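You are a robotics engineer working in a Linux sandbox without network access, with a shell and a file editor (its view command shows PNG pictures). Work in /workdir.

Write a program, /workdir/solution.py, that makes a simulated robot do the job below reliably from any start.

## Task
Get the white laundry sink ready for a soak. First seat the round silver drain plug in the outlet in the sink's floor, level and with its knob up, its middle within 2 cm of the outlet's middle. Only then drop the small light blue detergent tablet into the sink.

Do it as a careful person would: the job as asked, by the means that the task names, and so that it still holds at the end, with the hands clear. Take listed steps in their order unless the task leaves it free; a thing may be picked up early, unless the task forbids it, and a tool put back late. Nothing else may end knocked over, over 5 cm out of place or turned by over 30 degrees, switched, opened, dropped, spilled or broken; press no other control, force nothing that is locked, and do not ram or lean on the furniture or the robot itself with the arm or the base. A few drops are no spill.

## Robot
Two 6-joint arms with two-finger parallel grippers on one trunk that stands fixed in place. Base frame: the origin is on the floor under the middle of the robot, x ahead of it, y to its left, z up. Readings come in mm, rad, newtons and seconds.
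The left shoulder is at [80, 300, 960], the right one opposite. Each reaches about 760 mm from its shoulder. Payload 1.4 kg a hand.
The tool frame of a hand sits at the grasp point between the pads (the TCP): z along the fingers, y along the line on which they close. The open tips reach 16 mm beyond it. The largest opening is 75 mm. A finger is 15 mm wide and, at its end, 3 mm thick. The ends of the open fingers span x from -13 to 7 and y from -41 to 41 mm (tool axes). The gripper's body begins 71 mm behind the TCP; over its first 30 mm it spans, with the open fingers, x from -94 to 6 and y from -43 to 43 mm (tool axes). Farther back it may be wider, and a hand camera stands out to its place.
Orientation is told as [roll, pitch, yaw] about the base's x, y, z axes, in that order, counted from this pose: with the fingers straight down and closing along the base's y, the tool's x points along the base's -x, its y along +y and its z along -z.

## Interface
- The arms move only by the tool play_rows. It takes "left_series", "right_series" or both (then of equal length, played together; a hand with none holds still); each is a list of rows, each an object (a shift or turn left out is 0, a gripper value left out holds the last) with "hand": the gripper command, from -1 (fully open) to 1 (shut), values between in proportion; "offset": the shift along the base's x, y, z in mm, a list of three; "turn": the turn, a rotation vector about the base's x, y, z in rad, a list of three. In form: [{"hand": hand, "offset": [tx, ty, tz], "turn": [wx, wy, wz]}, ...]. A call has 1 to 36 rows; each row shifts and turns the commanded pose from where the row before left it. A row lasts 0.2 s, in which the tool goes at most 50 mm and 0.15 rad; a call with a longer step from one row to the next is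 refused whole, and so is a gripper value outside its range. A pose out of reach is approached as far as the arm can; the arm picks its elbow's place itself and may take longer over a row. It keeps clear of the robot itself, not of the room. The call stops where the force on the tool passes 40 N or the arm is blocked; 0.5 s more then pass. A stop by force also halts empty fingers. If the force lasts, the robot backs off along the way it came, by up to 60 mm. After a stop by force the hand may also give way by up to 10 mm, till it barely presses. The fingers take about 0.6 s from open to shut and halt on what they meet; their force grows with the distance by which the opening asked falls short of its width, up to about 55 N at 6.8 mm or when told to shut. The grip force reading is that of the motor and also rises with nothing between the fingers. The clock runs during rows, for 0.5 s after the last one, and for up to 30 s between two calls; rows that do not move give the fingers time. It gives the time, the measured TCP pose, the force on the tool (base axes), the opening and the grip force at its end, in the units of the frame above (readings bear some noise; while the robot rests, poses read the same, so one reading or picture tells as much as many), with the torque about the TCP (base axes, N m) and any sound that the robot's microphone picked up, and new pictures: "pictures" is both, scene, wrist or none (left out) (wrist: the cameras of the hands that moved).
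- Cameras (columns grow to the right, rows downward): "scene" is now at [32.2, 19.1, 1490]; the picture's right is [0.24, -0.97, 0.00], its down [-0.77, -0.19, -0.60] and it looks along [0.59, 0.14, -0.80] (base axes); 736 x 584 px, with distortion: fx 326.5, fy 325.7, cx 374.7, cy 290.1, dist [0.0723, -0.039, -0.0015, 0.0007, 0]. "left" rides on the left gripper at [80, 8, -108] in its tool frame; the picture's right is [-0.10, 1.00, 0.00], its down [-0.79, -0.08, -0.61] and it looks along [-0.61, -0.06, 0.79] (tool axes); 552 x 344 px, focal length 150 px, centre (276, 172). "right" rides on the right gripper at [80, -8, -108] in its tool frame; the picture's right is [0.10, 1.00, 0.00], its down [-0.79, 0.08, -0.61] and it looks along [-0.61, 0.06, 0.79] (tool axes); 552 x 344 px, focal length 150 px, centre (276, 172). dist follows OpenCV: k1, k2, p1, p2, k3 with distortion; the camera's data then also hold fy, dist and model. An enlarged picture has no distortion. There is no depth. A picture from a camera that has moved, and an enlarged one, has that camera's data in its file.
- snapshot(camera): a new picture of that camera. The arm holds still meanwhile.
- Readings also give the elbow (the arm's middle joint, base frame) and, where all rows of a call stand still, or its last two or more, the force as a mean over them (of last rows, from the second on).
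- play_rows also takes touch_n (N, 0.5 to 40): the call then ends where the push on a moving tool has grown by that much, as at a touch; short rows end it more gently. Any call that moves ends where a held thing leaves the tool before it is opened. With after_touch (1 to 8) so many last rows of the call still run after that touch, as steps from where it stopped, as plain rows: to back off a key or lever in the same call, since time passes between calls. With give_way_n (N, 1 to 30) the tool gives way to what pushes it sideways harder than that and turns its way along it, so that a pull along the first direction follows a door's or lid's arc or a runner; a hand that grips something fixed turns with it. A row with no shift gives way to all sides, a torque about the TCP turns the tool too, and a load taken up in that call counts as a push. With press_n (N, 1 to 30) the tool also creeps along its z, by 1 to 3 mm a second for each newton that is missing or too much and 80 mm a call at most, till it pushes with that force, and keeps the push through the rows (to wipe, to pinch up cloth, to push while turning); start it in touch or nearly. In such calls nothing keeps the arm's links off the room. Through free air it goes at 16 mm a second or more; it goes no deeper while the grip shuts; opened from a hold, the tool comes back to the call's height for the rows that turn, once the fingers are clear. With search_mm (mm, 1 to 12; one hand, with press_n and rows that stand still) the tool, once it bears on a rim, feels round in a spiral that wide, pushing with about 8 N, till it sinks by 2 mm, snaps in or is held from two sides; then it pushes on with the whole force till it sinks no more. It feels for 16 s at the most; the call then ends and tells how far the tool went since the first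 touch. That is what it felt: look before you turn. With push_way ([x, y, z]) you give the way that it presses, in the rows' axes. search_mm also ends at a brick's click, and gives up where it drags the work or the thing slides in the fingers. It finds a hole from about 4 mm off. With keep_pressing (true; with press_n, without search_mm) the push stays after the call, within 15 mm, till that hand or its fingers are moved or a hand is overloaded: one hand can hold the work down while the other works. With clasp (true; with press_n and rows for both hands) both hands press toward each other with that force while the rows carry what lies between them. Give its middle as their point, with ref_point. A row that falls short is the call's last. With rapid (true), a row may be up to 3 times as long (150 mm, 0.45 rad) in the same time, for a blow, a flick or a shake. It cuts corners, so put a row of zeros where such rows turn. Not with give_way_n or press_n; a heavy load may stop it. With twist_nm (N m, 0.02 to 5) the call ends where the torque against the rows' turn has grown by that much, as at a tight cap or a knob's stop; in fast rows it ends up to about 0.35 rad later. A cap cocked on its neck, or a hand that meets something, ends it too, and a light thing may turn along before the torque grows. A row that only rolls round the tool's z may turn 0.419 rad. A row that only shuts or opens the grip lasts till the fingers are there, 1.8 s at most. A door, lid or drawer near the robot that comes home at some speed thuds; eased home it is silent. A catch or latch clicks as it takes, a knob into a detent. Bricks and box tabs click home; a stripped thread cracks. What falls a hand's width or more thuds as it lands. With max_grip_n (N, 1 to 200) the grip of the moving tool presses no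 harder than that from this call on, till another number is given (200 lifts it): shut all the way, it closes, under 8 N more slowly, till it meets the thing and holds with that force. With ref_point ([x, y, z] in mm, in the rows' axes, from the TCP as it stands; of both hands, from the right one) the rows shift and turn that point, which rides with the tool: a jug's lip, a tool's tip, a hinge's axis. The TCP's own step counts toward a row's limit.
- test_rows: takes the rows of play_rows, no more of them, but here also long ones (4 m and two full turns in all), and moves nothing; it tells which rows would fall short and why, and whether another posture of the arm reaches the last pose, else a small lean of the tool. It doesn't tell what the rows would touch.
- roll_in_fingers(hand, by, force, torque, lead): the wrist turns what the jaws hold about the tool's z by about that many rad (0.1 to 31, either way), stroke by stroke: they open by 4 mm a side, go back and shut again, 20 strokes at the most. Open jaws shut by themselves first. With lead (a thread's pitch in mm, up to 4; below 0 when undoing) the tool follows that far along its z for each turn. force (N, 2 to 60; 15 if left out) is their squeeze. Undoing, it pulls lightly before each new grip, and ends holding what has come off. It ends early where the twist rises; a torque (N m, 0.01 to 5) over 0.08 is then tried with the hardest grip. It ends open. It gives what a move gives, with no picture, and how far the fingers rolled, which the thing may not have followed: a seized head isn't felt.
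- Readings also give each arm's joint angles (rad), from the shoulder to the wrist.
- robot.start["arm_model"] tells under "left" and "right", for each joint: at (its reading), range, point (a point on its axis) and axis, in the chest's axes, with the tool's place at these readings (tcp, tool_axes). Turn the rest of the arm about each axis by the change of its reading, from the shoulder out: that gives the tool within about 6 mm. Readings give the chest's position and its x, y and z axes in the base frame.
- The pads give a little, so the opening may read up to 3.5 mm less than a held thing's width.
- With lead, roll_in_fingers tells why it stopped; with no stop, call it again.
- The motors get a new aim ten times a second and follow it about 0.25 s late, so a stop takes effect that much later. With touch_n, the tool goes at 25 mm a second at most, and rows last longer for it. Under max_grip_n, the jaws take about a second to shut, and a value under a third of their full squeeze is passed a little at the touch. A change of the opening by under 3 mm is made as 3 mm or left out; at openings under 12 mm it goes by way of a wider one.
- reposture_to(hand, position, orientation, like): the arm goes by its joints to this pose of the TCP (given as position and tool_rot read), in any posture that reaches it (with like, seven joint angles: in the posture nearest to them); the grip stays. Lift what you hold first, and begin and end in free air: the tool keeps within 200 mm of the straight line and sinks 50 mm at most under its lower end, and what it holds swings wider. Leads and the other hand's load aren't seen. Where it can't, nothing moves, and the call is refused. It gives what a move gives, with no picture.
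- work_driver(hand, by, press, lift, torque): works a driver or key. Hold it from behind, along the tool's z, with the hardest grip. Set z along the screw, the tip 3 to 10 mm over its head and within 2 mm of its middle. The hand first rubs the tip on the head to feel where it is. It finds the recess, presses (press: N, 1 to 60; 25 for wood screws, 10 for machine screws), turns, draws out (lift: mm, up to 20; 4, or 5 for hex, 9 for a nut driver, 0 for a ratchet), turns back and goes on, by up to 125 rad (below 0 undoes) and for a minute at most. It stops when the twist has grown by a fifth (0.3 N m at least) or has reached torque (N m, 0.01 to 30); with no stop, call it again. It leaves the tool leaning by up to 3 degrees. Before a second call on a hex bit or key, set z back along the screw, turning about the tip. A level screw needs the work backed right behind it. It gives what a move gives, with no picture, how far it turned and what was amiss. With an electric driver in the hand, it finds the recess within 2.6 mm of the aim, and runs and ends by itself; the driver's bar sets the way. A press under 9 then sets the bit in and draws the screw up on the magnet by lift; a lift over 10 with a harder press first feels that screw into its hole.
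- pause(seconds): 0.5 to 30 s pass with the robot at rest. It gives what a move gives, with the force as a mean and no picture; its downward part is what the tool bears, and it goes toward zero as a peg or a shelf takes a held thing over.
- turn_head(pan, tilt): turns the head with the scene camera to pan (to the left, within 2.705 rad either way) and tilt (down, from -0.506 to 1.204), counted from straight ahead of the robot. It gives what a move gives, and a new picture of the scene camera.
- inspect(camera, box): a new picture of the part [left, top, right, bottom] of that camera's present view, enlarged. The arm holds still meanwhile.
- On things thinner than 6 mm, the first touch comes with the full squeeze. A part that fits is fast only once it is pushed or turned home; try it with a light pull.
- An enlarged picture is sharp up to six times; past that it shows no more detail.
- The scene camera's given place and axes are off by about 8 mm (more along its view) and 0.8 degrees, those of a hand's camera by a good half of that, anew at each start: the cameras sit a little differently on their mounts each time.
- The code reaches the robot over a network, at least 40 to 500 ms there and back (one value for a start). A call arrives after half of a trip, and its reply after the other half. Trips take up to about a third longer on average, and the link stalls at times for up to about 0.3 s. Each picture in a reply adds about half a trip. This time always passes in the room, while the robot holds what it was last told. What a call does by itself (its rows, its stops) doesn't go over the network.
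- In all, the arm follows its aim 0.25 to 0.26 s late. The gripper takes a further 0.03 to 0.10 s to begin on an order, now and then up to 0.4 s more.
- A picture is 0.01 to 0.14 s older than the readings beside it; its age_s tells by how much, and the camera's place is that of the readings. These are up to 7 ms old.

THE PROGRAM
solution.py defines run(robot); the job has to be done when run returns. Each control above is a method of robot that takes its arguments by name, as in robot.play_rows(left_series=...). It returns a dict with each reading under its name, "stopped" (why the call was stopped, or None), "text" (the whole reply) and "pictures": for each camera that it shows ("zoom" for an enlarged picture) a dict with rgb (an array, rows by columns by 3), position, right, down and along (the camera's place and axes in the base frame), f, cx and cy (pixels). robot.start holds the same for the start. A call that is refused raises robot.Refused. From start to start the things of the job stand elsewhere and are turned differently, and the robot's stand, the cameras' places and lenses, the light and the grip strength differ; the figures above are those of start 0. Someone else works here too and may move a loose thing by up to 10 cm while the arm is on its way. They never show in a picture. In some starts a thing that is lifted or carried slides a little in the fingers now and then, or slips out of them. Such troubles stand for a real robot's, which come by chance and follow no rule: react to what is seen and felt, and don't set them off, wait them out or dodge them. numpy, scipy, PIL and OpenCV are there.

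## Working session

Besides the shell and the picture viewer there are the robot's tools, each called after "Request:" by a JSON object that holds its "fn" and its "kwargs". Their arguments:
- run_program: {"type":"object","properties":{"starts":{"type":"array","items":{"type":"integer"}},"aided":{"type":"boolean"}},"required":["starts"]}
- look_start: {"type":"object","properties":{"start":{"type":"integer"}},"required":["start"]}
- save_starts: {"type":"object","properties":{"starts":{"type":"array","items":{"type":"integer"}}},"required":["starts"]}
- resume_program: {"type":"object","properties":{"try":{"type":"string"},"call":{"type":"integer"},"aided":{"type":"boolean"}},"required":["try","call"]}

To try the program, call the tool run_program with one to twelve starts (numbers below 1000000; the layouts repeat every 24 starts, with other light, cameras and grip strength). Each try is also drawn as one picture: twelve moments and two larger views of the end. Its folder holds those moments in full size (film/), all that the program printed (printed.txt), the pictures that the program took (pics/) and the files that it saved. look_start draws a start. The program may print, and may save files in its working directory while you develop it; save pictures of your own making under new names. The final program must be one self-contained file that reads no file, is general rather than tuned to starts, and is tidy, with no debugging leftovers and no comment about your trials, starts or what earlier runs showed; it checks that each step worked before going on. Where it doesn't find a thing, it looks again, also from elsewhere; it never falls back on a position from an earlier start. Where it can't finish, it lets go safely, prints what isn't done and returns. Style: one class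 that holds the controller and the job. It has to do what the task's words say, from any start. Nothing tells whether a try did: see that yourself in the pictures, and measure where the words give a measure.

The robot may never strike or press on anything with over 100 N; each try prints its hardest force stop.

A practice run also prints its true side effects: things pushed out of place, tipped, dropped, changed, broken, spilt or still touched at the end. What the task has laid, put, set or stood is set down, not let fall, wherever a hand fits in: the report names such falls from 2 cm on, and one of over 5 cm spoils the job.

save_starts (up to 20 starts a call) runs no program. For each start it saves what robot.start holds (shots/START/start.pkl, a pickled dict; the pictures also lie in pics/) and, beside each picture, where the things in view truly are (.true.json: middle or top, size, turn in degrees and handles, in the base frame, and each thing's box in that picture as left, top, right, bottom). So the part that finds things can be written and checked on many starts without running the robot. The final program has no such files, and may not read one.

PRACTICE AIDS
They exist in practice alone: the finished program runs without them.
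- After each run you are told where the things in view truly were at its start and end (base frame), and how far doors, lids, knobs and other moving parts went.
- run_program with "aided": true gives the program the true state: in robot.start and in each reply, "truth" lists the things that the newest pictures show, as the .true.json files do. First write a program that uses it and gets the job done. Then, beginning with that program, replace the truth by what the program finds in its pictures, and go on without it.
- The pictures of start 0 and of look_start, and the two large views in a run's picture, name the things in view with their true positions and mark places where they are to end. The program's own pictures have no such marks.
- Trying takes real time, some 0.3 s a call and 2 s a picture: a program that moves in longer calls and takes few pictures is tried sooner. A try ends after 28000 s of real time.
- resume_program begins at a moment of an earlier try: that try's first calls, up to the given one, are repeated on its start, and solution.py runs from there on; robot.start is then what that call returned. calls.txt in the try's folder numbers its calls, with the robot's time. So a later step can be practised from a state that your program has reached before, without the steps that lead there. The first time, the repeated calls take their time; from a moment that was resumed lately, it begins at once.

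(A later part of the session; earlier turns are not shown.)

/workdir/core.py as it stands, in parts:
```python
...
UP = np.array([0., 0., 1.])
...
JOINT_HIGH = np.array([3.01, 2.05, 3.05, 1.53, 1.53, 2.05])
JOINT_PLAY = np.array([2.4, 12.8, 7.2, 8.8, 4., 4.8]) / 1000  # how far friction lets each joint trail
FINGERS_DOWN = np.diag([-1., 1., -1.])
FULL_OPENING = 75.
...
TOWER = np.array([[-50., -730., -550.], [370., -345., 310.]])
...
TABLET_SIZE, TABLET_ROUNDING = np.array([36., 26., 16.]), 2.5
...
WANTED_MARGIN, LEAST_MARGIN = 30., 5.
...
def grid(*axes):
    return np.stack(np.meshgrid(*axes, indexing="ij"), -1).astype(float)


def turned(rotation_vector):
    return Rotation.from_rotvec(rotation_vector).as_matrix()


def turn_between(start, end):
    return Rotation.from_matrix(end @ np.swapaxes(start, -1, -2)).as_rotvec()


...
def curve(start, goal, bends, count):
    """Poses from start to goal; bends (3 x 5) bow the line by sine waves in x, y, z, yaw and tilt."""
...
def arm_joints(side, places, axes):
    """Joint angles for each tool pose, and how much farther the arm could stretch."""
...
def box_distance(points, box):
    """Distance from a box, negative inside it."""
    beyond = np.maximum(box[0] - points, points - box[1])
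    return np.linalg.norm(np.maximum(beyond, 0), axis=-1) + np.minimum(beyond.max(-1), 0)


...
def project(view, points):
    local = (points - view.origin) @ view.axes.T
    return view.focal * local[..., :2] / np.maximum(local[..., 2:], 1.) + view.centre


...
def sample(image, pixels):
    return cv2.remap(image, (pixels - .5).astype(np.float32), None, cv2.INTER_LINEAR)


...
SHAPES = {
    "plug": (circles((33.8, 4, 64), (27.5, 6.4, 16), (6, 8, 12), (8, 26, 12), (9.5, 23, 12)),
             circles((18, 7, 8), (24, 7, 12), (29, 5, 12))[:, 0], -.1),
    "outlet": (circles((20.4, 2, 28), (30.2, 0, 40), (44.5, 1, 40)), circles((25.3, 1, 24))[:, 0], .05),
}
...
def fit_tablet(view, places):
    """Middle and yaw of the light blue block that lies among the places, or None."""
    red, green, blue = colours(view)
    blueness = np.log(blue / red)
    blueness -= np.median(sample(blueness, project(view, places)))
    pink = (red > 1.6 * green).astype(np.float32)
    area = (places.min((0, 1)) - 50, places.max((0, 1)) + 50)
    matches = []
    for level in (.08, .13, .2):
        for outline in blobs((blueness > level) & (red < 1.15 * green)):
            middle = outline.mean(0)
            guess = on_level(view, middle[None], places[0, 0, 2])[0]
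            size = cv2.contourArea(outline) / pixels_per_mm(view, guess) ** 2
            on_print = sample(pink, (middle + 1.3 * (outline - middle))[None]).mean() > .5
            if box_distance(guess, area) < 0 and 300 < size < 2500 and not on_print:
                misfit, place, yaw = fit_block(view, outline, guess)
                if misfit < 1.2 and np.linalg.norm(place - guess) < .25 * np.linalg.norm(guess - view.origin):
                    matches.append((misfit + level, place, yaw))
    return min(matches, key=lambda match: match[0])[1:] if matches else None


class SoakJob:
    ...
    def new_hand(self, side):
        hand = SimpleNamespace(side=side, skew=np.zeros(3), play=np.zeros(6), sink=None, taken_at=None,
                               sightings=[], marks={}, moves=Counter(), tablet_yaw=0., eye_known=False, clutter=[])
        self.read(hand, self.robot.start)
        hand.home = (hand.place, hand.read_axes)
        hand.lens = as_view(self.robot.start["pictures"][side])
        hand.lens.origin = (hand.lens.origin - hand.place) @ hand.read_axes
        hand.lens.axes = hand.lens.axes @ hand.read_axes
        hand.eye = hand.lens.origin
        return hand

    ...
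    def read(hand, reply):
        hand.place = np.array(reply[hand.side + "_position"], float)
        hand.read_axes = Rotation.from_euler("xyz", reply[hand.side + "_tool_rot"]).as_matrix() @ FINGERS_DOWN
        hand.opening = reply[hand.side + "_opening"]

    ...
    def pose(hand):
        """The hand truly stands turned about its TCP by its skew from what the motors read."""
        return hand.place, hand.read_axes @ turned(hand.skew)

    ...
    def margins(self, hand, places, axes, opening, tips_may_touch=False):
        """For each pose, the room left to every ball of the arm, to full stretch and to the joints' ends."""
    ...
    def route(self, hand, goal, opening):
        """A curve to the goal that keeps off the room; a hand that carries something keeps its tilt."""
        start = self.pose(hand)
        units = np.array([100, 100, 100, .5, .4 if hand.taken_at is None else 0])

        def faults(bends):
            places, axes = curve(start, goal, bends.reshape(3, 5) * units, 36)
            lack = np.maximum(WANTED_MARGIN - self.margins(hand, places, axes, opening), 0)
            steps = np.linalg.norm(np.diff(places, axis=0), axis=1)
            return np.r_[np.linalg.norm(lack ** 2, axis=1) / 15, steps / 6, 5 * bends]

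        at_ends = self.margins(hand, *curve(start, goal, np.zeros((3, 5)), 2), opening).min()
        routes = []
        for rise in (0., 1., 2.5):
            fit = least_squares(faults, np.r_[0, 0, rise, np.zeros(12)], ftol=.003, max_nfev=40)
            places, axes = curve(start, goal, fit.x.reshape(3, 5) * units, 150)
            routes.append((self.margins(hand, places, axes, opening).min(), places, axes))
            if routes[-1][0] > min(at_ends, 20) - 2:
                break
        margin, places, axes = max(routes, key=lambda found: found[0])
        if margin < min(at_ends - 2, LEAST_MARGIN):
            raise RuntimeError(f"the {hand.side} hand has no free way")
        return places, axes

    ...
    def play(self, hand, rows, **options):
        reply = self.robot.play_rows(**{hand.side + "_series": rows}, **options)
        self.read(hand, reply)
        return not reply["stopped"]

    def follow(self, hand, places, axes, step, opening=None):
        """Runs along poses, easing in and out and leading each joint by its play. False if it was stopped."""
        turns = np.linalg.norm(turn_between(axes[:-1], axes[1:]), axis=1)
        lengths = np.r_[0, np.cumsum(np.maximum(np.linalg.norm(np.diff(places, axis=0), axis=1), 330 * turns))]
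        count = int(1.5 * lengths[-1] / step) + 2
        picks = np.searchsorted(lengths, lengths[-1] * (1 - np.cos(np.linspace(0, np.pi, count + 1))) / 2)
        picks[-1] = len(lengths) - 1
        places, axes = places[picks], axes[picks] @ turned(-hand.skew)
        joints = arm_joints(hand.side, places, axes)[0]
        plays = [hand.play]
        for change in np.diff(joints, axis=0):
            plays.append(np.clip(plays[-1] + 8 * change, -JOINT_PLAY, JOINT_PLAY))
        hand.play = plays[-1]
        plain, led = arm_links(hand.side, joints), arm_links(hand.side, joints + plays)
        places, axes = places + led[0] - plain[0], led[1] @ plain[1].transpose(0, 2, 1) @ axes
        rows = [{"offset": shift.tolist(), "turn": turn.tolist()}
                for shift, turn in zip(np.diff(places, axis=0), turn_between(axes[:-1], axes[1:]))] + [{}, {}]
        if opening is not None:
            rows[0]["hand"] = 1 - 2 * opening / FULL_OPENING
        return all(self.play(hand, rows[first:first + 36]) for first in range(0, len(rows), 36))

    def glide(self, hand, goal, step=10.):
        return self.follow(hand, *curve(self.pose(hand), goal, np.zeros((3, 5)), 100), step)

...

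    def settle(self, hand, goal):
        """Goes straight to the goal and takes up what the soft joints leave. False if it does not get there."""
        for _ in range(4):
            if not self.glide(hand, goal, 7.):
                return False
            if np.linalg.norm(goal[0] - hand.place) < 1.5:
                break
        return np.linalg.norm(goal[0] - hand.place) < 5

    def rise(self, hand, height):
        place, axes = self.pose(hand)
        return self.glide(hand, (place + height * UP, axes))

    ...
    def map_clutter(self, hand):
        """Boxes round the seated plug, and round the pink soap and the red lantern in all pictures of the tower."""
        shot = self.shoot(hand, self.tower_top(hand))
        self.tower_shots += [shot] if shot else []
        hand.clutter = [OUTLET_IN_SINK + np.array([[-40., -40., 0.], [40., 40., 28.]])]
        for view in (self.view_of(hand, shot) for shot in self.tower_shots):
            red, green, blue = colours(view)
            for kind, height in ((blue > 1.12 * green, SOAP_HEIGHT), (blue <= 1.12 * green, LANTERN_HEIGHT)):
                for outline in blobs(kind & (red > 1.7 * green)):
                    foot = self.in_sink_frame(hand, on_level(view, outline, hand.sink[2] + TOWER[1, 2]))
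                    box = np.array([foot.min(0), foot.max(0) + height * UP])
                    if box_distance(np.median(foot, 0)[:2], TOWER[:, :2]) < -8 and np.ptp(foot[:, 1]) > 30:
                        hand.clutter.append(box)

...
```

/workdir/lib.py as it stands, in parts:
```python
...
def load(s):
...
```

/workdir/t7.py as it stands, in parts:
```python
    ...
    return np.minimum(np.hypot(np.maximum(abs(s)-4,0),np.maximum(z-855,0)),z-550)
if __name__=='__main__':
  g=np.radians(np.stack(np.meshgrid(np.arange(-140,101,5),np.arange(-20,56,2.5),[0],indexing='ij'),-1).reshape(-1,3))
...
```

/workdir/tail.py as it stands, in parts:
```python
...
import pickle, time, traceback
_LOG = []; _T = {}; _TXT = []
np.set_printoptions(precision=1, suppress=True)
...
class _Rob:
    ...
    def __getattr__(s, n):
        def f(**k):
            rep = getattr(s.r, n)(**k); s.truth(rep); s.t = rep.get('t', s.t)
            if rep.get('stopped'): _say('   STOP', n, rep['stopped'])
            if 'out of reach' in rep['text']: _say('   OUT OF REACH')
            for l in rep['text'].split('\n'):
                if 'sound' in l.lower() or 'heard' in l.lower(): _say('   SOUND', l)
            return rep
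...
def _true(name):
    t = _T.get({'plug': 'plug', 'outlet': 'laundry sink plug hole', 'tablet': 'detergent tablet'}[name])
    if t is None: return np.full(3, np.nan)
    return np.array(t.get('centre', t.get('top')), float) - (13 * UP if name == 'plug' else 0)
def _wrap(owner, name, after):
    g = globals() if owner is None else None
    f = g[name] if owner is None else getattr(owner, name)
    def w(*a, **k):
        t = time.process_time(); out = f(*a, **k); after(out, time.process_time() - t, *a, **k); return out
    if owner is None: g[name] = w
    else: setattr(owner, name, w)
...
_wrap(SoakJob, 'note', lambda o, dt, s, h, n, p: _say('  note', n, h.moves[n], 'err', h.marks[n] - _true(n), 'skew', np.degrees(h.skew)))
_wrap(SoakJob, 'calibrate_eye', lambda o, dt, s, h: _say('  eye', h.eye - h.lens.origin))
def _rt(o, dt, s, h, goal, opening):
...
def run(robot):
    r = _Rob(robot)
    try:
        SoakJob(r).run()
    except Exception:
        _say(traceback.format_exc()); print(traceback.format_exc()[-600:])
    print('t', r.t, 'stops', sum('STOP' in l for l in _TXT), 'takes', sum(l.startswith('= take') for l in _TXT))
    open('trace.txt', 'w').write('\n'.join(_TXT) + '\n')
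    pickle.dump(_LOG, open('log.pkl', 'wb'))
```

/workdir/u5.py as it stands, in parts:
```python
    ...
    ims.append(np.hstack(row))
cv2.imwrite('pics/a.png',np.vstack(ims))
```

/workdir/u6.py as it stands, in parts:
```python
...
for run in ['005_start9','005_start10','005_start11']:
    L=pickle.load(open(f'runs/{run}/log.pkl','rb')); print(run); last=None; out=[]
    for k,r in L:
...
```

```bash
cd /workdir; head -110 runs/006_start0/trace.txt | cut -c1-190; echo ......; tail -42 runs/006_start10/trace.txt | cut -c1-190
```

```text
rim 0.31 [547.5 195.  550. ] 0 0.7s
  fit#0 outlet 0.211 [-1.  -8.2 -4.3] 0.3s
t=1 route left [457.5 225.  885. ] [-0.   8.6] margin 81 at 0 by 27 end 99 by 12 len 97 0.0s
  moved True miss [ 0.7  0.1 -1.5] [-0.2 -0.  -0. ]
  fit#1 fingers 0.171  0.2s
  eye [ 2.  -2.7 -4.1]
  fit#2 outlet 0.200 [ 4.7 -4.3  0.2] 0.4s
  fit#3 outlet 0.201 [ 3.5 -4.1  2.1] 0.1s
  note outlet 0 err [-1.  -6.8  0.4] skew [0.4 0.8 0.1]
  fit#4 plug 0.084 [-1.3 -1.8 -6.1] 0.9s
  fit#5 plug 0.097 [-3.2 -0.3  0.1] 0.1s
  note plug 0 err [-3.2 -0.3  0. ] skew [0.4 0.8 0.1]
t=5 route left [474.  113.2 790.4] [-22.9  17.2] margin 45 at 149 by 15 end 45 by 15 len 146 0.0s
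  moved True miss [-1.4  3.  -0.5] [0.4 0.4 0.1]
  eye [ 2.  -2.7 -4.1]
  fit#6 outlet 0.205 [ 4.8 -8.3  3.1] 0.2s
  note outlet 0 err [  1.1 -11.4   0.7] skew [ 1.4  0.7 -1.3]
  fit#7 plug 0.106 [ 0.7 -7.6  0.6] 0.2s
  note plug 0 err [ 0.3 -8.3  0.6] skew [ 1.5  0.7 -1.6]
= plug_is_on_outlet False
t=10 route left [574.2 188.9 685.3] [-24.  15.] margin 42 at 0 by 15 end 76 by 10 len 163 0.0s
  moved True miss [-0.4 -3.1  1.9] [-0.1 -0.3 -0.1]
  fit#8 outlet 0.191 [ 1.7 -2.7  1.1] 0.1s
  note outlet 0 err [ 2.8 -0.4  1.1] skew [-0.2  0.6 -2.7]
t=14 route left [463.3 154.7 655. ] [-36.  15.] margin 38 at 149 by 15 end 38 by 15 len 119 0.0s
  moved True miss [-0.8  2.2 -2.1] [ 0.1  0.1 -0. ]
  fit#9 plug 0.076 [ 0.  -1.8  3.2] 0.2s
  note plug 0 err [ 0.1 -2.1  2. ] skew [-0.   0.8 -2.5]
t=16 route left [461.6 155.  611.7] [-36.  15.] margin 35 at 149 by 15 end 35 by 15 len 41 0.0s
  moved True miss [ 2.1 -0.   2.3] [ 0.1 -0.1  0.3]
  fit#10 plug 0.078 [-1.5 -1.   2.6] 0.2s
  note plug 0 err [-1.1 -1.2  2.1] skew [-0.1  1.1 -2.4]
  moved True miss [ 1.1 -0.7  0.5] [-0.1 -0.2 -0.1]
  grip 19.6
t=24 route left [460.5 155.8 609.9] [-36.  15.] margin 13 at 0 by 27 end 34 by 15 len 132 0.1s
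   STOP play_rows stopped in row 9 (left hand): the held thing left the tool; the commanded pose is now the measured one
  moved False miss [-5.7  1.9  3.4] [ 0.3  1.  -0.5]
  grip 44.2
  moved True miss [-2.9  0.9  3. ] [ 0.3  0.6 -0. ]
= take False
t=33 route left [455.9 228.7 885.9] [-0.   8.6] margin 29 at 56 by 15 end 99 by 12 len 207 0.0s
  moved True miss [ 0.2 -2.1  1.5] [-0.2 -0.2 -0.5]
  eye [ 2.  -2.7 -4.1]
  fit#11 plug 0.083 [ 1.   2.  -3.8] 0.9s
  fit#12 plug 0.105 [-0.2  2.4  0.1] 0.2s
  note plug 1 err [ 0.8 -1.   0.3] skew [ 0.5  0.9 -2.4]
= plug_is_on_outlet False
t=37 route left [455.5 159.2 655.1] [-42.  15.] margin 30 at 78 by 15 end 41 by 15 len 242 0.0s
  moved True miss [ 2.9  0.7 -0.6] [ 0.  -0.2  0.4]
  fit#13 plug 0.078 [-0.4 -3.9  0.6] 0.2s
  note plug 1 err [-0.4 -3.1  0.6] skew [ 0.2  1.1 -2.5]
t=42 route left [454.3 157.1 610.4] [-42.  15.] margin 37 at 149 by 15 end 37 by 15 len 44 0.1s
  moved True miss [ 0.  -0.2  1.1] [ 0.1 -0.5 -0. ]
  fit#14 plug 0.092 [ 0.1 -4.4 -0.7] 0.1s
  note plug 1 err [-0.2 -3.9 -0. ] skew [ 0.3  1.1 -2.5]
  moved True miss [-1.2 -0.6 -0.3] [-0.1  0.1 -0.1]
  grip 19.6
t=50 route left [454.4 156.3 607.7] [-42.  15.] margin 12 at 0 by 28 end 37 by 15 len 158 0.2s
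  moved True miss [-1.6  1.1 -1.4] [ 0.3  0.2 -0.1]
= take True
t=57 route left [574.2 198.7 608.4] [-42.   14.6] margin 35 at 0 by 15 end 40 by 27 len 128 0.0s
  moved True miss [-2.4  1.  -0.2] [0.3 0.5 0.1]
  moved True miss [3.4 0.1 1.8] [-0.3 -0.6 -0.3]
  moved True miss [-6.9  0.7 -5. ] [0.3 1.1 0.2]
  moved True miss [ 6.9 -0.6  4. ] [-0.3 -1.  -0.1]
  moved True miss [-1.6 -0.9 -1.4] [0.1 0.1 0.1]
  moved True miss [-1.3  1.   5.2] [ 0.1  0.6 -0.1]
  grip 44.5
  moved True miss [-2.3 -0.2 -5.2] [-0.   0.3 -0.1]
= put_plug True
  fit#15 plug 0.078 [ 2.8 -0.5  1.9] 0.2s
  note plug 2 err [ 3.1 -0.7  1.5] skew [ 0.2  1.  -2.7]
= plug_is_on_outlet True
t=74 route left [398.4 301.5 920.8] [-0.2  0.4] margin 68 at 65 by 12 end 71 by 33 len 338 0.0s
  moved True miss [ 2.7 -1.2  3.7] [ 0.5 -0.  -0.1]
  fit#16 plug 0.087 [-43.3 -23.7  69.8] 0.1s
= plug_is_seated True
t=80 route right [ 507.5 -275.  1045. ] [-0.  34.4] margin 73 at 0 by 21 end 101 by 21 len 196 0.0s
  moved True miss [ 0.1 -0.1  0.6] [ 0.1 -0.4  0.1]
  fit#17 fingers 0.165  0.2s
  eye [ 4.4 -1.   0. ]
  fit#18 tablet (array([ 3. ,  1.5, 13.3]), -2) 0.1s
  fit#19 tablet None 0.0s
  clutter [-15, -718, 310, 70, -602, 342] [199, -516, 310, 377, -387, 570]
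t=84 route right [ 517.5 -175.   990. ] [-20.1  34.4] margin 100 at 0 by 21 end 114 by 27 len 115 0.0s
  moved True miss [-0.4  0.8 -2.8] [-0.1  0.8  0.1]
  eye [ 4.4 -1.   0. ]
  fit#21 tablet (array([4.9, 4.7, 0.4]), -6) 0.1s
  fit#22 tablet None 0.0s
  clutter [-15, -718, 310, 70, -602, 342] [199, -516, 310, 377, -387, 570] [-26, -649, 310, -16, -619, 342] [-24, -738, 310, 61, -591, 342] [183, -599, 310, 485, -418, 570]
t=87 route right [ 527.5 -325.  1000. ] [ 5.7 28.6] margin 69 at 149 by 21 end 69 by 21 len 152 0.1s
  moved True miss [ 1.9 -0.2  0.1] [0.4 0.1 0. ]
  eye [ 4.4 -1.   0. ]
  fit#24 tablet (array([-1.7, -9.1, 16.9]), -3) 0.1s
  fit#25 tablet (array([16.6,  4.3, -2. ]), -3) 0.0s
  note tablet 0 err [16.4  4.5 -0.4] skew [-0.2 -0.2  0.1]
  clutter [-15, -717, 310, 70, -601, 342] [201, -516, 310, 384, -385, 570] [-24, -737, 310, 62, -590, 342] [186, -601, 310, 496, -418, 570] [-16, -718, 310, 71, -606, 342] [198, -505, 310, 4
= survey_tower True
t=90 route right [ 593.6 -207.8  954.7] [41. 30.] margin 32 at 149 by 29 end 32 by 29 len 142 0.1s
  moved True miss [ 0.3 -0.   0.7] [-0.1 -0.4 -0.3]
  fit#27 tablet (array([ 2.8,  8.3, -2.4]), -3) 0.0s
  note tablet 0 err [ 0.5  3.9 -1.6] skew [-1.1  2.  -3. ]
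t=94 route right [ 578.1 -208.1  908.7] [41.5 27.5] margin 18 at 0 by 29 end 33 by 27 len 50 0.2s
  moved True miss [-3.   0.9 -6.6] [ 0.1  1.3 -0. ]
  fit#28 tablet None 0.0s
= take False
t=97 route right [ 507.5 -275.  1043.4] [-0.  34.4] margin 26 at 0 by 27 end 101 by 21 len 170 0.1s
  moved True miss [3.4 1.1 6.1] [-0.5 -0.8  0.3]
  eye [ 4.4 -1.   0. ]
  fit#29 tablet (array([-1.7,  2.8,  5.5]), 2) 0.1s
......
  grip 44.0
  moved True miss [-25.6  14.2 -40.4] [2.7 5.  0. ]
= take False
t=29 route left [458.1 182.3 875. ] [-0.   8.6] margin 56 at 0 by 19 end 81 by 33 len 334 0.0s
  moved True miss [ 8.  -5.7  9.8] [ 0.5 -1.5 -0.4]
  eye [ 2.1  4.7 -3.3]
  fit#11 plug 0.080 [-10.5  14.3   7.8] 0.9s
  fit#12 plug 0.076 [ 0.3  5.8 -8.5] 0.2s
  note plug 0 err [  0.9  -1.9 -11. ] skew [ 5.  -4.   1.2]
= plug_is_on_outlet False
t=34 route left [616.    1.3 641.5] [-24.  50.] margin 65 at 149 by 19 end 65 by 19 len 335 0.0s
  moved True miss [1.9 0.3 2.8] [-0.3  0.   0.3]
  fit#13 plug 0.078 [  7.   -2.9 -18.4] 0.3s
  note plug 0 err [  5.4  -2.1 -17.5] skew [ 4.4 -4.   1.2]
t=40 route left [621.    2.1 590. ] [-36.  50.] margin 36 at 149 by 27 end 36 by 27 len 54 0.0s
  moved True miss [-0.1 -0.6  1.9] [ 0.4  0.3 -0.1]
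  fit#14 plug 0.074 [ 12.2  -6.3 -22.5] 0.3s
  note plug 0 err [  8.8  -3.4 -19.3] skew [ 4.4 -4.5  1.4]
  moved True miss [ 1.5 -1.3  2.2] [-1.  -1.3 -0.1]
   OUT OF REACH
  moved True miss [ -7.4   4.  -11.7] [0.1 0.3 0.2]
  moved True miss [ 21.1 -10.4  40.1] [-2.2 -4.   0.1]
   OUT OF REACH
  moved True miss [ 8.4 -3.9 21.8] [-0.7 -1.1  0.2]
  grip 44.0
  moved True miss [15.  -8.6 20.3] [-1.4 -2.8  0. ]
= take False
t=54 route left [457.8 181.  874.8] [-0.   8.6] margin 61 at 0 by 19 end 80 by 33 len 345 0.0s
  moved True miss [ 5.4 -1.   9.2] [ 0.1 -0.4  0.1]
  eye [ 2.1  4.7 -3.3]
  fit#15 plug 0.092 [-10.2  12.9  10.5] 0.9s
  fit#16 plug 0.077 [-0.6  5.4 -3.9] 0.2s
  note plug 0 err [  3.1  -2.1 -12.7] skew [ 4.9 -4.1  1.1]
= plug_is_on_outlet False
t=59 route left [618.4   1.6 639.8] [-30.  50.] margin 68 at 149 by 19 end 68 by 19 len 340 0.0s
  moved True miss [ 4.2 -0.9  2.5] [-0.5 -0.7  0. ]
  fit#17 plug 0.071 [  7.1  -5.9 -20.9] 0.3s
  note plug 0 err [  7.4  -3.2 -19. ] skew [ 4.4 -4.3  1.6]
t=65 route left [400.6 300.  909.5] [-0.6  0.9] margin 50 at 87 by 15 end 61 by 33 len 458 0.0s
  moved True miss [-3.4 -0.9  0.2] [-0.1  0.6  0.1]
t=72 route right [ 396.9 -300.8  920. ] [0.2 0.4] margin 70 at 149 by 33 end 70 by 33 len 36 0.0s
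  moved True miss [-2.9 -0.6  0.2] [-0.   0.4 -0.1]
```

```bash
cd /workdir; head -48 runs/006_start10/trace.txt | cut -c1-150; cat > show.py <<'EOF'
import sys,pickle,cv2,numpy as np
from core import *
def draw(e,w=440):
    v=e['view']; im=v.rgb.copy(); k=e['kind']
    if k in SHAPES:
        for u in project(v,e['out'][1]+SHAPES[k][0][:,0]): cv2.circle(im,tuple(int(x) for x in u),1,(255,0,0),-1)
    elif k=='tablet' and e['out']:
        c=grid(*[[-1,1]]*3).reshape(-1,3)*TABLET_SIZE/2
        for u in project(v,e['out'][0]+c@turned(e['out'][1]*UP).T): cv2.circle(im,tuple(int(x) for x in u),2,(255,0,0),-1)
    im=cv2.resize(im,(w,int(w*344/552)),interpolation=cv2.INTER_AREA); return im
if __name__=='__main__':
    ims=[]
    for a in sys.argv[1:]:
        run,ids=a.split(':'); L=pickle.load(open(f'runs/{run}/log.pkl','rb'))
        for i in ids.split(','):
            im=draw(L[int(i)]); cv2.putText(im,f'{run[4:]} #{i}',(4,14),0,.5,(255,255,0)); ims.append(im)
    while len(ims)%4: ims.append(0*ims[0])
    cv2.imwrite('pics/a.png',np.vstack([np.hstack(ims[i:i+4]) for i in range(0,len(ims),4)])[...,::-1])
EOF
python3 show.py 006_start10:8,13,14,17 006_start0:18,19,22,28
```

```text
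rim 0.2 [547.5 140.  550. ] 0 0.7s
  fit#0 outlet 0.218 [ -2.7 -10.1  14. ] 0.3s
t=1 route left [457.5 170.  885. ] [-0.   8.6] margin 70 at 0 by 28 end 100 by 12 len 142 0.0s
  moved True miss [ 1.2 -1.  -1.5] [-0.1 -0.2  0.1]
  fit#1 fingers 0.165  0.1s
  eye [ 2.1  4.7 -3.3]
  fit#2 outlet 0.192 [-22.3  32.4 -14.5] 0.4s
  fit#3 outlet 0.186 [-24.9  32.8 -10.8] 0.1s
  note outlet 0 err [-4.3  8.6 -2.3] skew [ 3.8 -3.6  0.5]
  fit#4 plug 0.081 [-13.6  14.7   4.4] 0.9s
  fit#5 plug 0.075 [ -1.7   6.  -14. ] 0.2s
  note plug 0 err [ 3.   0.3 -3.2] skew [ 5.2 -4.6 -0.1]
t=5 route left [476.7  71.1 788.8] [-22.9  17.2] margin 45 at 149 by 15 end 45 by 15 len 137 0.0s
  moved True miss [-2.6  0.6  0.4] [-0.1  0.2  0.1]
  eye [ 2.1  4.7 -3.3]
  fit#6 outlet 0.213 [ 1.  -0.  -7.5] 0.2s
  note outlet 0 err [ 0.8  2.4 -3.7] skew [ 4.6 -4.3  0.8]
  fit#7 plug 0.079 [-1.5  1.1 -7.3] 0.1s
  note plug 0 err [-2.6  1.3 -5.5] skew [ 4.5 -4.3  1.2]
= plug_is_on_outlet False
t=10 route left [571.7 154.3 679.3] [-24.   47.5] margin 45 at 3 by 15 end 85 by 10 len 169 0.0s
  moved True miss [-0.7  1.3 -0.4] [0.1 0.3 0. ]
  fit#8 outlet 0.164 [  3.   -1.7 -20.3] 0.1s
  note outlet 0 err [ -4.4  -1.6 -15. ] skew [ 5.6 -3.   0.4]
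t=14 route left [607.    2.8 647. ] [-36.  45.] margin 71 at 149 by 19 end 71 by 19 len 160 0.0s
  moved True miss [1.9 2.4 1.1] [ 0.1 -0.2  0.3]
  fit#9 plug 0.061 [ -0.2  -4.1 -18. ] 0.3s
  note plug 0 err [ -1.4  -1.8 -14.6] skew [ 5.1 -3.3  0.5]
t=17 route left [614.4   2.2 593.1] [-36.   47.5] margin 39 at 149 by 27 end 39 by 27 len 56 0.0s
  moved True miss [ 3.7 -4.2  3.6] [-0.2 -0.6 -0.3]
  fit#10 plug 0.063 [  9.3  -4.8 -21. ] 0.3s
  note plug 0 err [  7.4  -1.8 -17.9] skew [ 4.1 -4.4  1.7]
   OUT OF REACH
  moved True miss [-29.9  14.1 -30.6] [2.5 4.1 0.1]
   STOP play_rows stopped in row 5 (left hand): the arm was blocked; the commanded pose is now the measured one
   OUT OF REACH
  moved False miss [ 25.  -16.6  55.1] [-3.1 -5.6 -0.1]
  grip 44.0
  moved True miss [-25.6  14.2 -40.4] [2.7 5.  0. ]
= take False
t=29 route left [458.1 182.3 875. ] [-0.   8.6] margin 56 at 0 by 19 end 81 by 33 len 334 0.0s
  moved True miss [ 8.  -5.7  9.8] [ 0.5 -1.5 -0.4]
  eye [ 2.1  4.7 -3.3]
  fit#11 plug 0.080 [-10.5  14.3   7.8] 0.9s
  fit#12 plug 0.076 [ 0.3  5.8 -8.5] 0.2s
  note plug 0 err [  0.9  -1.9 -11. ] skew [ 5.  -4.   1.2]
= plug_is_on_outlet False
t=34 route left [616.    1.3 641.5] [-24.  50.] margin 65 at 149 by 19 end 65 by 19 len 335 0.0s
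```

View /workdir/pics/a.png

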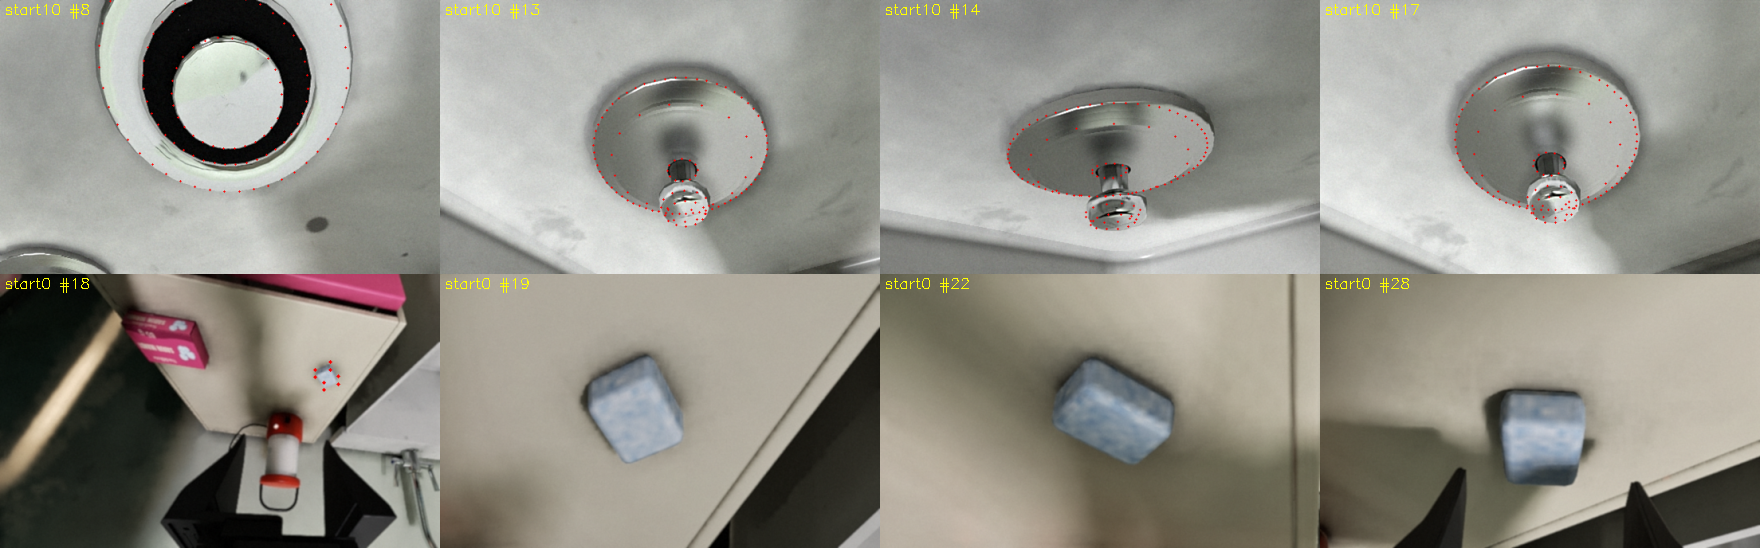

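```bash
cd /workdir; python3 - <<'EOF'
s=open('core.py').read()
def rep(a,b):
    global s
    assert a in s, a
    s=s.replace(a,b)
rep('''JOINT_PLAY = np.array([2.4, 12.8, 7.2, 8.8, 4., 4.8]) / 1000  # how far friction lets each joint trail
''','')
rep(" play=np.zeros(6),","")
a=s.index("        joints = arm_joints(hand.side, places, axes)[0]\n        plays"); b=s.index("        rows = [{\"offset\"")
s=s[:a]+s[b:]
rep("easing in and out and leading each joint by its play.","easing in and out.")
a=s.index("    def settle(self"); b=s.index("    def rise(self")
s=s[:a]+'''    def settle(self, hand, goal, tolerance=2.):
        """Goes straight to the goal, then takes up what the joints' friction leaves. False if it stays off."""
        for gain in (1, 1, 1.5, 1.5, 1.5, 1.5, 1.5):
            place, axes = self.pose(hand)
            aim = place + gain * (goal[0] - place), turned(gain * turn_between(axes, goal[1])) @ axes
            if not self.glide(hand, aim, 7.):
                return False
            if np.linalg.norm(goal[0] - hand.place) < tolerance:
                return True
        return np.linalg.norm(goal[0] - hand.place) < tolerance + 3

'''+s[b:]
a=s.index("        def faults(bends):"); b=s.index("        routes = []")
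s=s[:a]+'''        at_ends = self.margins(hand, *curve(start, goal, np.zeros((3, 5)), 2), opening)

        def faults(bends):
            places, axes = curve(start, goal, bends.reshape(3, 5) * units, 36)
            # Next to either end, no part has to keep much more room than it has there.
            allowed = at_ends + .3 * np.linalg.norm(places[:, None] - places[[0, -1]], axis=2)[..., None]
            lack = np.minimum(allowed.min(1), WANTED_MARGIN) - self.margins(hand, places, axes, opening)
            steps = np.linalg.norm(np.diff(places, axis=0), axis=1)
            return np.r_[np.linalg.norm(np.maximum(lack, 0) ** 2, axis=1) / 15, steps / 6, 5 * bends]

'''+s[b:]
rep("min(at_ends, 20)","min(at_ends.min(), 20)"); rep("min(at_ends - 2,","min(at_ends.min() - 2,")
rep('''    blueness -= np.median(sample(blueness, project(view, places)))
''','''    blueness -= np.median(blueness[green > .6 * np.median(green)])
''')
rep('''    if box_distance(np.median(foot, 0)[:2], TOWER[:, :2]) < -8 and np.ptp(foot[:, 1]) > 30:''','''    if box_distance(np.median(foot, 0)[:2], TOWER[:, :2]) < 0 and 30 < np.ptp(foot[:, 1]) < 250:''')
open('core.py','w').write(s)
t=open('tail.py').read()
t=t.replace("            if rep.get('stopped')","            if n == 'play_rows': _MOVES.append((k, {a: b for a, b in rep.items() if a not in ('pictures', 'truth')}))\n            if rep.get('stopped')")
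t=t.replace("_LOG = []; ","_LOG = []; _MOVES = []; _SIGHT = []; ")
t=t.replace("_wrap(SoakJob, 'calibrate_eye'","_wrap(SoakJob, 'note', lambda o, dt, s, h, n, p: _SIGHT.append((h.side, h.sightings[-1], _true(n), h.eye, len(_LOG)-1)))\n_wrap(SoakJob, 'calibrate_eye'")
t=t.replace("    pickle.dump(_LOG,","    pickle.dump((_MOVES, _SIGHT, {a: b for a, b in robot.start.items() if a != 'pictures'}), open('moves.pkl', 'wb'))\n    pickle.dump(_LOG,")
open('tail.py','w').write(t)
EOF
cat core.py tail.py > solution.py
```

```text
(no output)
```

Request:
{"fn": "run_program", "kwargs": {"starts": [10,4,22], "aided": true}}

```text
start 10: the program ran to its end; ended at 133 s after 73 calls; force stops 0; side effects: none; picture: runs/007_start10/film.png
truly, at the start (base frame, mm): plug middle [620.0, 1.0, 563.0], turned -173.0 degrees; laundry sink plug hole top [575.0, 150.0, 550.0], turned -90.0 degrees; detergent tablet middle [655.0, -336.0, 868.0], turned -48.0 degrees; laundry sink inside top [545.0, 150.0, 550.0], turned -90.0 degrees; bath soap box middle [560.0, -508.0, 875.0], turned -90.0 degrees; pink tower drawer middle [597.0, -380.0, 729.0], slid to 0.0 (shut 0.0, open 281.0); bath soap box middle [612.0, -281.0, 681.0], turned -91.0 degrees; bath soap box middle [610.0, -378.0, 681.0], turned -88.0 degrees; lantern switch middle [705.0, -310.0, 889.0], turned to -0.0 degrees (shut 0.0, open 50.0); bath soap box middle [678.0, -281.0, 681.0], turned -88.0 degrees; bath soap box middle [676.0, -377.0, 681.0], turned -90.0 degrees; emergency lantern middle [760.0, -310.0, 980.0], turned -90.0 degrees; green tower drawer middle [597.0, -380.0, 521.0], slid to 0.0 (shut 0.0, open 281.0)
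truly, at the end (base frame, mm): plug middle [577.0, 150.0, 565.0], turned -170.0 degrees; laundry sink plug hole top [575.0, 150.0, 550.0], turned -90.0 degrees; detergent tablet middle [512.0, -34.0, 558.0], turned -41.0 degrees; laundry sink inside top [545.0, 150.0, 550.0], turned -90.0 degrees; bath soap box middle [560.0, -508.0, 875.0], turned -90.0 degrees; pink tower drawer middle [597.0, -380.0, 729.0], slid to 0.0 (shut 0.0, open 281.0); lantern switch middle [705.0, -310.0, 889.0], turned to -0.0 degrees (shut 0.0, open 50.0); bath soap box middle [612.0, -281.0, 681.0], turned -91.0 degrees; bath soap box middle [610.0, -378.0, 681.0], turned -88.0 degrees; emergency lantern middle [760.0, -310.0, 980.0], turned -90.0 degrees; bath soap box middle [612.0, -474.0, 681.0], turned -91.0 degrees
truly, parts that move: pink tower drawer slides from 0 (shut) to 281 (open) mm: 0 at the start, 0 to 0 on the way, 0 at the end; lantern switch turns from 0 (shut) to 50 (open) degrees: -0 at the start, -0 to -0 on the way, -0 at the end; green tower drawer slides from 0 (shut) to 281 (open) mm: 0 at the start, 0 to 0 on the way, 0 at the end; tap spout turns from 0 (shut) to 60 (open) degrees: 0 at the start, 0 to 0 on the way, 0 at the end; hot tap turns from 0 (shut) to 85 (open) degrees: 0 at the start, 0 to 0 on the way, 0 at the end; cold tap turns from 0 (shut) to 85 (open) degrees: 0 at the start, 0 to 0 on the way, 0 at the end; blue tower drawer slides from 0 (shut) to 281 (open) mm: 0 at the start, 0 to 0 on the way, 0 at the end
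The plug is seated and the tablet lies in the sink.
t 132.8 stops 1 takes 3

start 4: the program ran to its end; ended at 114 s after 59 calls; force stops 0; side effects: none; picture: runs/007_start4/film.png
truly, at the start (base frame, mm): plug middle [588.0, 73.0, 563.0], turned 66.0 degrees; laundry sink plug hole top [625.0, 150.0, 550.0], turned -90.0 degrees; detergent tablet middle [633.0, -241.0, 868.0], turned -25.0 degrees; laundry sink inside top [595.0, 150.0, 550.0], turned -90.0 degrees; pink tower drawer middle [647.0, -380.0, 729.0], slid to 0.0 (shut 0.0, open 281.0); bath soap box middle [610.0, -530.0, 875.0], turned -90.0 degrees; bath soap box middle [662.0, -281.0, 681.0], turned -91.0 degrees; lantern switch middle [755.0, -310.0, 889.0], turned to -0.0 degrees (shut 0.0, open 50.0); bath soap box middle [728.0, -281.0, 681.0], turned -88.0 degrees; bath soap box middle [726.0, -377.0, 681.0], turned -90.0 degrees; emergency lantern middle [810.0, -310.0, 980.0], turned -90.0 degrees; bath soap box middle [794.0, -283.0, 681.0], turned -89.0 degrees; green tower drawer middle [647.0, -380.0, 521.0], slid to 0.0 (shut 0.0, open 281.0)
truly, at the end (base frame, mm): plug middle [621.0, 151.0, 564.0], turned 66.0 degrees; laundry sink plug hole top [625.0, 150.0, 550.0], turned -90.0 degrees; detergent tablet middle [556.0, -13.0, 558.0], turned 12.0 degrees; laundry sink inside top [595.0, 150.0, 550.0], turned -90.0 degrees; bath soap box middle [610.0, -530.0, 875.0], turned -90.0 degrees; pink tower drawer middle [647.0, -380.0, 729.0], slid to 0.0 (shut 0.0, open 281.0); lantern switch middle [755.0, -310.0, 889.0], turned to -0.0 degrees (shut 0.0, open 50.0); bath soap box middle [662.0, -281.0, 681.0], turned -91.0 degrees; bath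 soap box middle [660.0, -378.0, 681.0], turned -88.0 degrees; emergency lantern middle [810.0, -310.0, 980.0], turned -90.0 degrees; bath soap box middle [728.0, -281.0, 681.0], turned -88.0 degrees; bath soap box middle [726.0, -377.0, 681.0], turned -90.0 degrees
truly, parts that move: pink tower drawer slides from 0 (shut) to 281 (open) mm: 0 at the start, 0 to 0 on the way, 0 at the end; lantern switch turns from 0 (shut) to 50 (open) degrees: -0 at the start, -0 to -0 on the way, -0 at the end; green tower drawer slides from 0 (shut) to 281 (open) mm: 0 at the start, 0 to 0 on the way, 0 at the end; hot tap turns from 0 (shut) to 85 (open) degrees: 0 at the start, 0 to 0 on the way, 0 at the end; tap spout turns from 0 (shut) to 60 (open) degrees: 0 at the start, 0 to 0 on the way, 0 at the end; cold tap turns from 0 (shut) to 85 (open) degrees: 0 at the start, 0 to 0 on the way, 0 at the end
The plug is seated and the tablet lies in the sink.
t 113.0 stops 0 takes 2

start 22: the program ran to its end; ended at 130 s after 69 calls; force stops 0; side effects: none; picture: runs/007_start22/film.png
truly, at the start (base frame, mm): plug middle [405.0, -61.0, 563.0], turned 5.0 degrees; laundry sink plug hole top [575.0, 150.0, 550.0], turned -90.0 degrees; detergent tablet middle [532.0, -232.0, 868.0], turned 83.0 degrees; laundry sink inside top [545.0, 150.0, 550.0], turned -90.0 degrees; bath soap box middle [560.0, -504.0, 875.0], turned -90.0 degrees; pink tower drawer middle [597.0, -380.0, 729.0], slid to 0.0 (shut 0.0, open 281.0); bath soap box middle [612.0, -281.0, 681.0], turned -91.0 degrees; bath soap box middle [610.0, -378.0, 681.0], turned -88.0 degrees; lantern switch middle [705.0, -310.0, 889.0], turned to -0.0 degrees (shut 0.0, open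 50.0); bath soap box middle [678.0, -281.0, 681.0], turned -88.0 degrees; bath soap box middle [676.0, -377.0, 681.0], turned -90.0 degrees; emergency lantern middle [760.0, -310.0, 980.0], turned -90.0 degrees; green tower drawer middle [597.0, -380.0, 521.0], slid to 0.0 (shut 0.0, open 281.0)
truly, at the end (base frame, mm): plug middle [573.0, 152.0, 564.0], turned 14.0 degrees; laundry sink plug hole top [575.0, 150.0, 550.0], turned -90.0 degrees; detergent tablet middle [516.0, 9.0, 558.0], turned 91.0 degrees; laundry sink inside top [545.0, 150.0, 550.0], turned -90.0 degrees; bath soap box middle [560.0, -504.0, 875.0], turned -90.0 degrees; pink tower drawer middle [597.0, -380.0, 729.0], slid to 0.0 (shut 0.0, open 281.0); lantern switch middle [705.0, -310.0, 889.0], turned to -0.0 degrees (shut 0.0, open 50.0); bath soap box middle [612.0, -281.0, 681.0], turned -91.0 degrees; bath soap box middle [610.0, -378.0, 681.0], turned -88.0 degrees; emergency lantern middle [760.0, -310.0, 980.0], turned -90.0 degrees; bath soap box middle [612.0, -474.0, 681.0], turned -91.0 degrees; tap spout middle [769.0, 150.0, 1130.0], turned to 0.0 degrees (shut 0.0, open 60.0)
truly, parts that move: pink tower drawer slides from 0 (shut) to 281 (open) mm: 0 at the start, 0 to 0 on the way, 0 at the end; lantern switch turns from 0 (shut) to 50 (open) degrees: -0 at the start, -0 to -0 on the way, -0 at the end; green tower drawer slides from 0 (shut) to 281 (open) mm: 0 at the start, 0 to 0 on the way, 0 at the end; hot tap turns from 0 (shut) to 85 (open) degrees: 0 at the start, 0 to 0 on the way, 0 at the end; tap spout turns from 0 (shut) to 60 (open) degrees: 0 at the start, 0 to 0 on the way, 0 at the end; cold tap turns from 0 (shut) to 85 (open) degrees: 0 at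 the start, 0 to 0 on the way, 0 at the end; blue tower drawer slides from 0 (shut) to 281 (open) mm: 0 at the start, 0 to 0 on the way, 0 at the end
The plug is seated and the tablet lies in the sink.
t 129.6 stops 0 takes 3
```

```bash
cd /workdir; sed -n '22,200p' runs/007_start10/trace.txt | grep -v "eye \|fit#.*fingers" | cut -c1-135
```

```text
  moved True miss [ 2.8 -1.3  2.6] [ 0.2 -0.3  0. ]
  fit#8 outlet 0.158 [  3.8  -2.2 -20.4] 0.2s
  note outlet 0 err [ -4.4  -2.1 -14.8] skew [ 5.7 -3.   0.2]
t=15 route left [607.2   2.4 647.2] [-36.  45.] margin 71 at 149 by 19 end 71 by 19 len 158 0.0s
  moved True miss [1.1 2.4 0.4] [-0.3 -0.4 -0.1]
  fit#9 plug 0.059 [ -1.   -3.5 -17.3] 0.3s
  note plug 0 err [ -2.   -1.1 -14.2] skew [ 5.1 -3.3  0.4]
t=18 route left [613.8   2.9 593.6] [-36.   47.5] margin 40 at 149 by 27 end 40 by 27 len 55 0.0s
  moved True miss [ 3.4 -3.8  4.5] [ 0.4  0.  -0. ]
  fit#10 plug 0.066 [  9.5  -5.6 -21.7] 0.3s
  note plug 0 err [  7.   -2.2 -18. ] skew [ 4.2 -4.4  1.6]
   OUT OF REACH
  moved True miss [10.1 -7.6 24.6] [-1.1 -3.5 -0.1]
   OUT OF REACH
  moved True miss [-28.6  13.2 -31.5] [ 2.2  3.5 -0.4]
   OUT OF REACH
  moved True miss [-16.8   6.5  -9.9] [ 0.7  1.  -0.3]
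   OUT OF REACH
  moved True miss [ 2.3 -3.4 17.6] [-1.1 -2.2 -0.2]
   OUT OF REACH
  moved True miss [-22.3  10.6 -17.7] [ 1.1  2.3 -0.2]
   OUT OF REACH
  moved True miss [ 6.  -4.  23.4] [-1.9 -3.  -0.1]
   OUT OF REACH
  moved True miss [10.8 -7.  24.6] [-3.  -4.3 -0. ]
  grip 44.0
   STOP play_rows stopped in row 15 (left hand): the arm was blocked; the commanded pose is now the measured one
  moved False miss [17.1 -8.6 30.2] [-1.8 -3.6 -0.1]
= take False
t=36 route left [458.  181.9 874.9] [-0.   8.6] margin 61 at 0 by 19 end 81 by 33 len 334 0.0s
  moved True miss [ 3.7 -3.6 -3.1] [ 0.3  0.1 -0.9]
  fit#11 plug 0.089 [-8.6 16.   5.8] 1.1s
  fit#12 plug 0.089 [-1.8  5.7 -9.5] 0.2s
  note plug 1 err [-0.8  2.7 -2.6] skew [ 5.1 -4.   0.5]
= plug_is_on_outlet False
t=41 route left [545.8 -42.2 650.6] [-60.   42.5] margin 36 at 149 by 19 end 36 by 19 len 323 0.0s
  moved True miss [ 3.2  3.4 12. ] [-0.6 -0.1  1.2]
  fit#13 plug 0.068 [ -6.2   3.  -13.7] 0.3s
  note plug 1 err [ -4.4   5.7 -11.6] skew [ 4.4 -4.1  1.5]
t=48 route left [542.2 -39.2 596.5] [-60.   42.5] margin 33 at 149 by 19 end 33 by 19 len 66 0.0s
  moved True miss [ 0.7 -1.6 -0. ] [-0.1  0.2 -0.1]
  fit#14 plug 0.058 [  2.7  -1.7 -17.6] 0.3s
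  note plug 1 err [  1.6   1.3 -14.9] skew [ 4.  -4.9  2.2]
  moved True miss [ 3.9 -3.4  3.6] [-0.5 -0.9 -0.5]
  moved True miss [ 1.2 -1.1  1. ] [-0.  -0.4 -0.1]
  grip 19.6
t=58 route left [548.2 -43.6 591.3] [-60.   42.5] margin 7 at 0 by 27 end 32 by 17 len 28 0.0s
  moved True miss [-10.5   6.3 -19.4] [0.7 1.1 0.2]
= take True
t=60 route left [578.8 156.2 597.4] [-60.   41.4] margin 15 at 0 by 28 end 40 by 27 len 200 0.1s
  moved True miss [-2.8 -2.2 -0.7] [0.  1.2 0.3]
  moved True miss [ 4.8 -1.1 14.2] [-0.1 -0.5 -0.2]
  moved True miss [ 2.7 -0.8  1.5] [-0.1 -0.6 -0.3]
  moved True miss [ 2.  -0.5  1.2] [-0.2 -0.6 -0.1]
  moved True miss [-2.4  0.2 -0.6] [-0.   0.7 -0. ]
  grip 44.2
  moved True miss [ -4.4   1.  -13.2] [0.1 0.6 0. ]
= put_plug True
  fit#15 plug 0.075 [ -3.6   3.3 -13.2] 0.3s
  note plug 2 err [ -6.8   4.4 -11.8] skew [ 4.8 -3.8  0.8]
= plug_is_on_outlet True
t=78 route left [400.6 300.  906.5] [-0.6  0.9] margin 55 at 87 by 15 end 65 by 33 len 358 0.0s
  moved True miss [ 0.4 -1.9  2.1] [-0.3  0.5 -0.7]
  fit#16 plug 0.085 [ 4.7 -8.1 -0.2] 0.4s
= plug_is_seated True
t=84 route right [ 507.5 -330.  1045. ] [-0.  34.4] margin 82 at 35 by 28 end 101 by 21 len 197 0.0s
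  moved True miss [-0.7  0.6 -2.8] [0.1 0.6 0.1]
  fit#18 tablet (array([ 36.3,  -1.4, -34.6]), -3) 0.0s
  fit#19 tablet (array([ 10.6,  -1.6, -13.9]), -2) 0.0s
  note tablet 0 err [10.9 -2.  -2.4] skew [ 0.1 -2.2 -0.1]
  clutter [-11, -725, 310, 75, -607, 342] [187, -510, 310, 371, -382, 570]
t=88 route right [ 517.5 -230.   987.6] [-20.1  34.4] margin 101 at 0 by 21 end 114 by 27 len 114 0.1s
  moved True miss [-1.  -2.4  4. ] [-0.1 -0.7  0.1]
  fit#21 tablet (array([13.7, -8.7, -5.2]), -1) 0.0s
  note tablet 0 err [ 6.1 -6.3 -2.9] skew [ 1.  -1.3 -1.3]
  clutter [-9, -735, 310, 80, -614, 342] [179, -511, 310, 357, -386, 570] [-7, -797, 310, 93, -622, 342] [178, -583, 310, 428, -410, 57
= survey_tower True
t=91 route right [ 655.5 -338.1  950.7] [-36.5  45. ] margin 29 at 149 by 20 end 29 by 20 len 180 0.1s
  moved True miss [1.9 4.7 3.1] [ 0.1 -0.4  0.3]
  fit#23 tablet (array([ 3.6, -7.2, -4.8]), -1) 0.1s
  note tablet 0 err [ 3.5 -5.1 -4.6] skew [ 0.7 -0.7 -0.1]
t=95 route right [ 653.1 -337.   904.2] [-37.   42.5] margin 27 at 149 by 20 end 27 by 20 len 50 0.1s
  moved True miss [ 1.5 -2.6  3.8] [-0.2 -0.4 -0.3]
  fit#24 tablet (array([ 5.9, -6. , -5.3]), -2) 0.1s
  note tablet 0 err [ 4.8 -5.1 -4.6] skew [ 0.5 -1.   0.1]
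  moved True miss [ 1.6 -1.4  1.4] [ 0.1  0.1 -0.2]
  moved True miss [ 1.7 -0.6  0.8] [ 0.  -0.1 -0.2]
  grip 25.6
t=104 route right [ 654.4 -337.   902.3] [-37.   42.5] margin 4 at 0 by 27 end 31 by 27 len 27 0.1s
  moved True miss [ -3.9   0.1 -15.2] [-0.   1.4 -0. ]
= take True
  fit#25 plug 0.086 [ 4.7 -8.1 -0.2] 0.3s
= plug_is_seated True
t=107 route right [512.4 -35.8 600.4] [-40.   41.4] margin 16 at 0 by 28 end 39 by 27 len 563 0.4s
  moved True miss [ 1.1 -0.   9.2] [0.4 0.  0. ]
  moved True miss [3.  2.6 0.2] [ 0.6 -0.4  0. ]
  grip 49.6
  moved True miss [ -4.6  -3.3 -12.7] [-0.7  0.7  0.1]
= put_tablet True
  fit#26 tablet (array([ 2.7, -0.6, -3.1]), -2) 0.1s
  note tablet 1 err [ 1.8 -0.1 -2. ] skew [ 0.5 -1.2 -0. ]
t=126 route right [ 396.9 -300.8  918. ] [0.2 0.4] margin 27 at 77 by 27 end 67 by 33 len 498 0.5s
  moved True miss [2.  3.5 8.5] [ 0.1 -0.7 -0.2]
  fit#27 plug 0.085 [ 4.7 -8.1 -0.2] 0.3s
= plug_is_seated True
```

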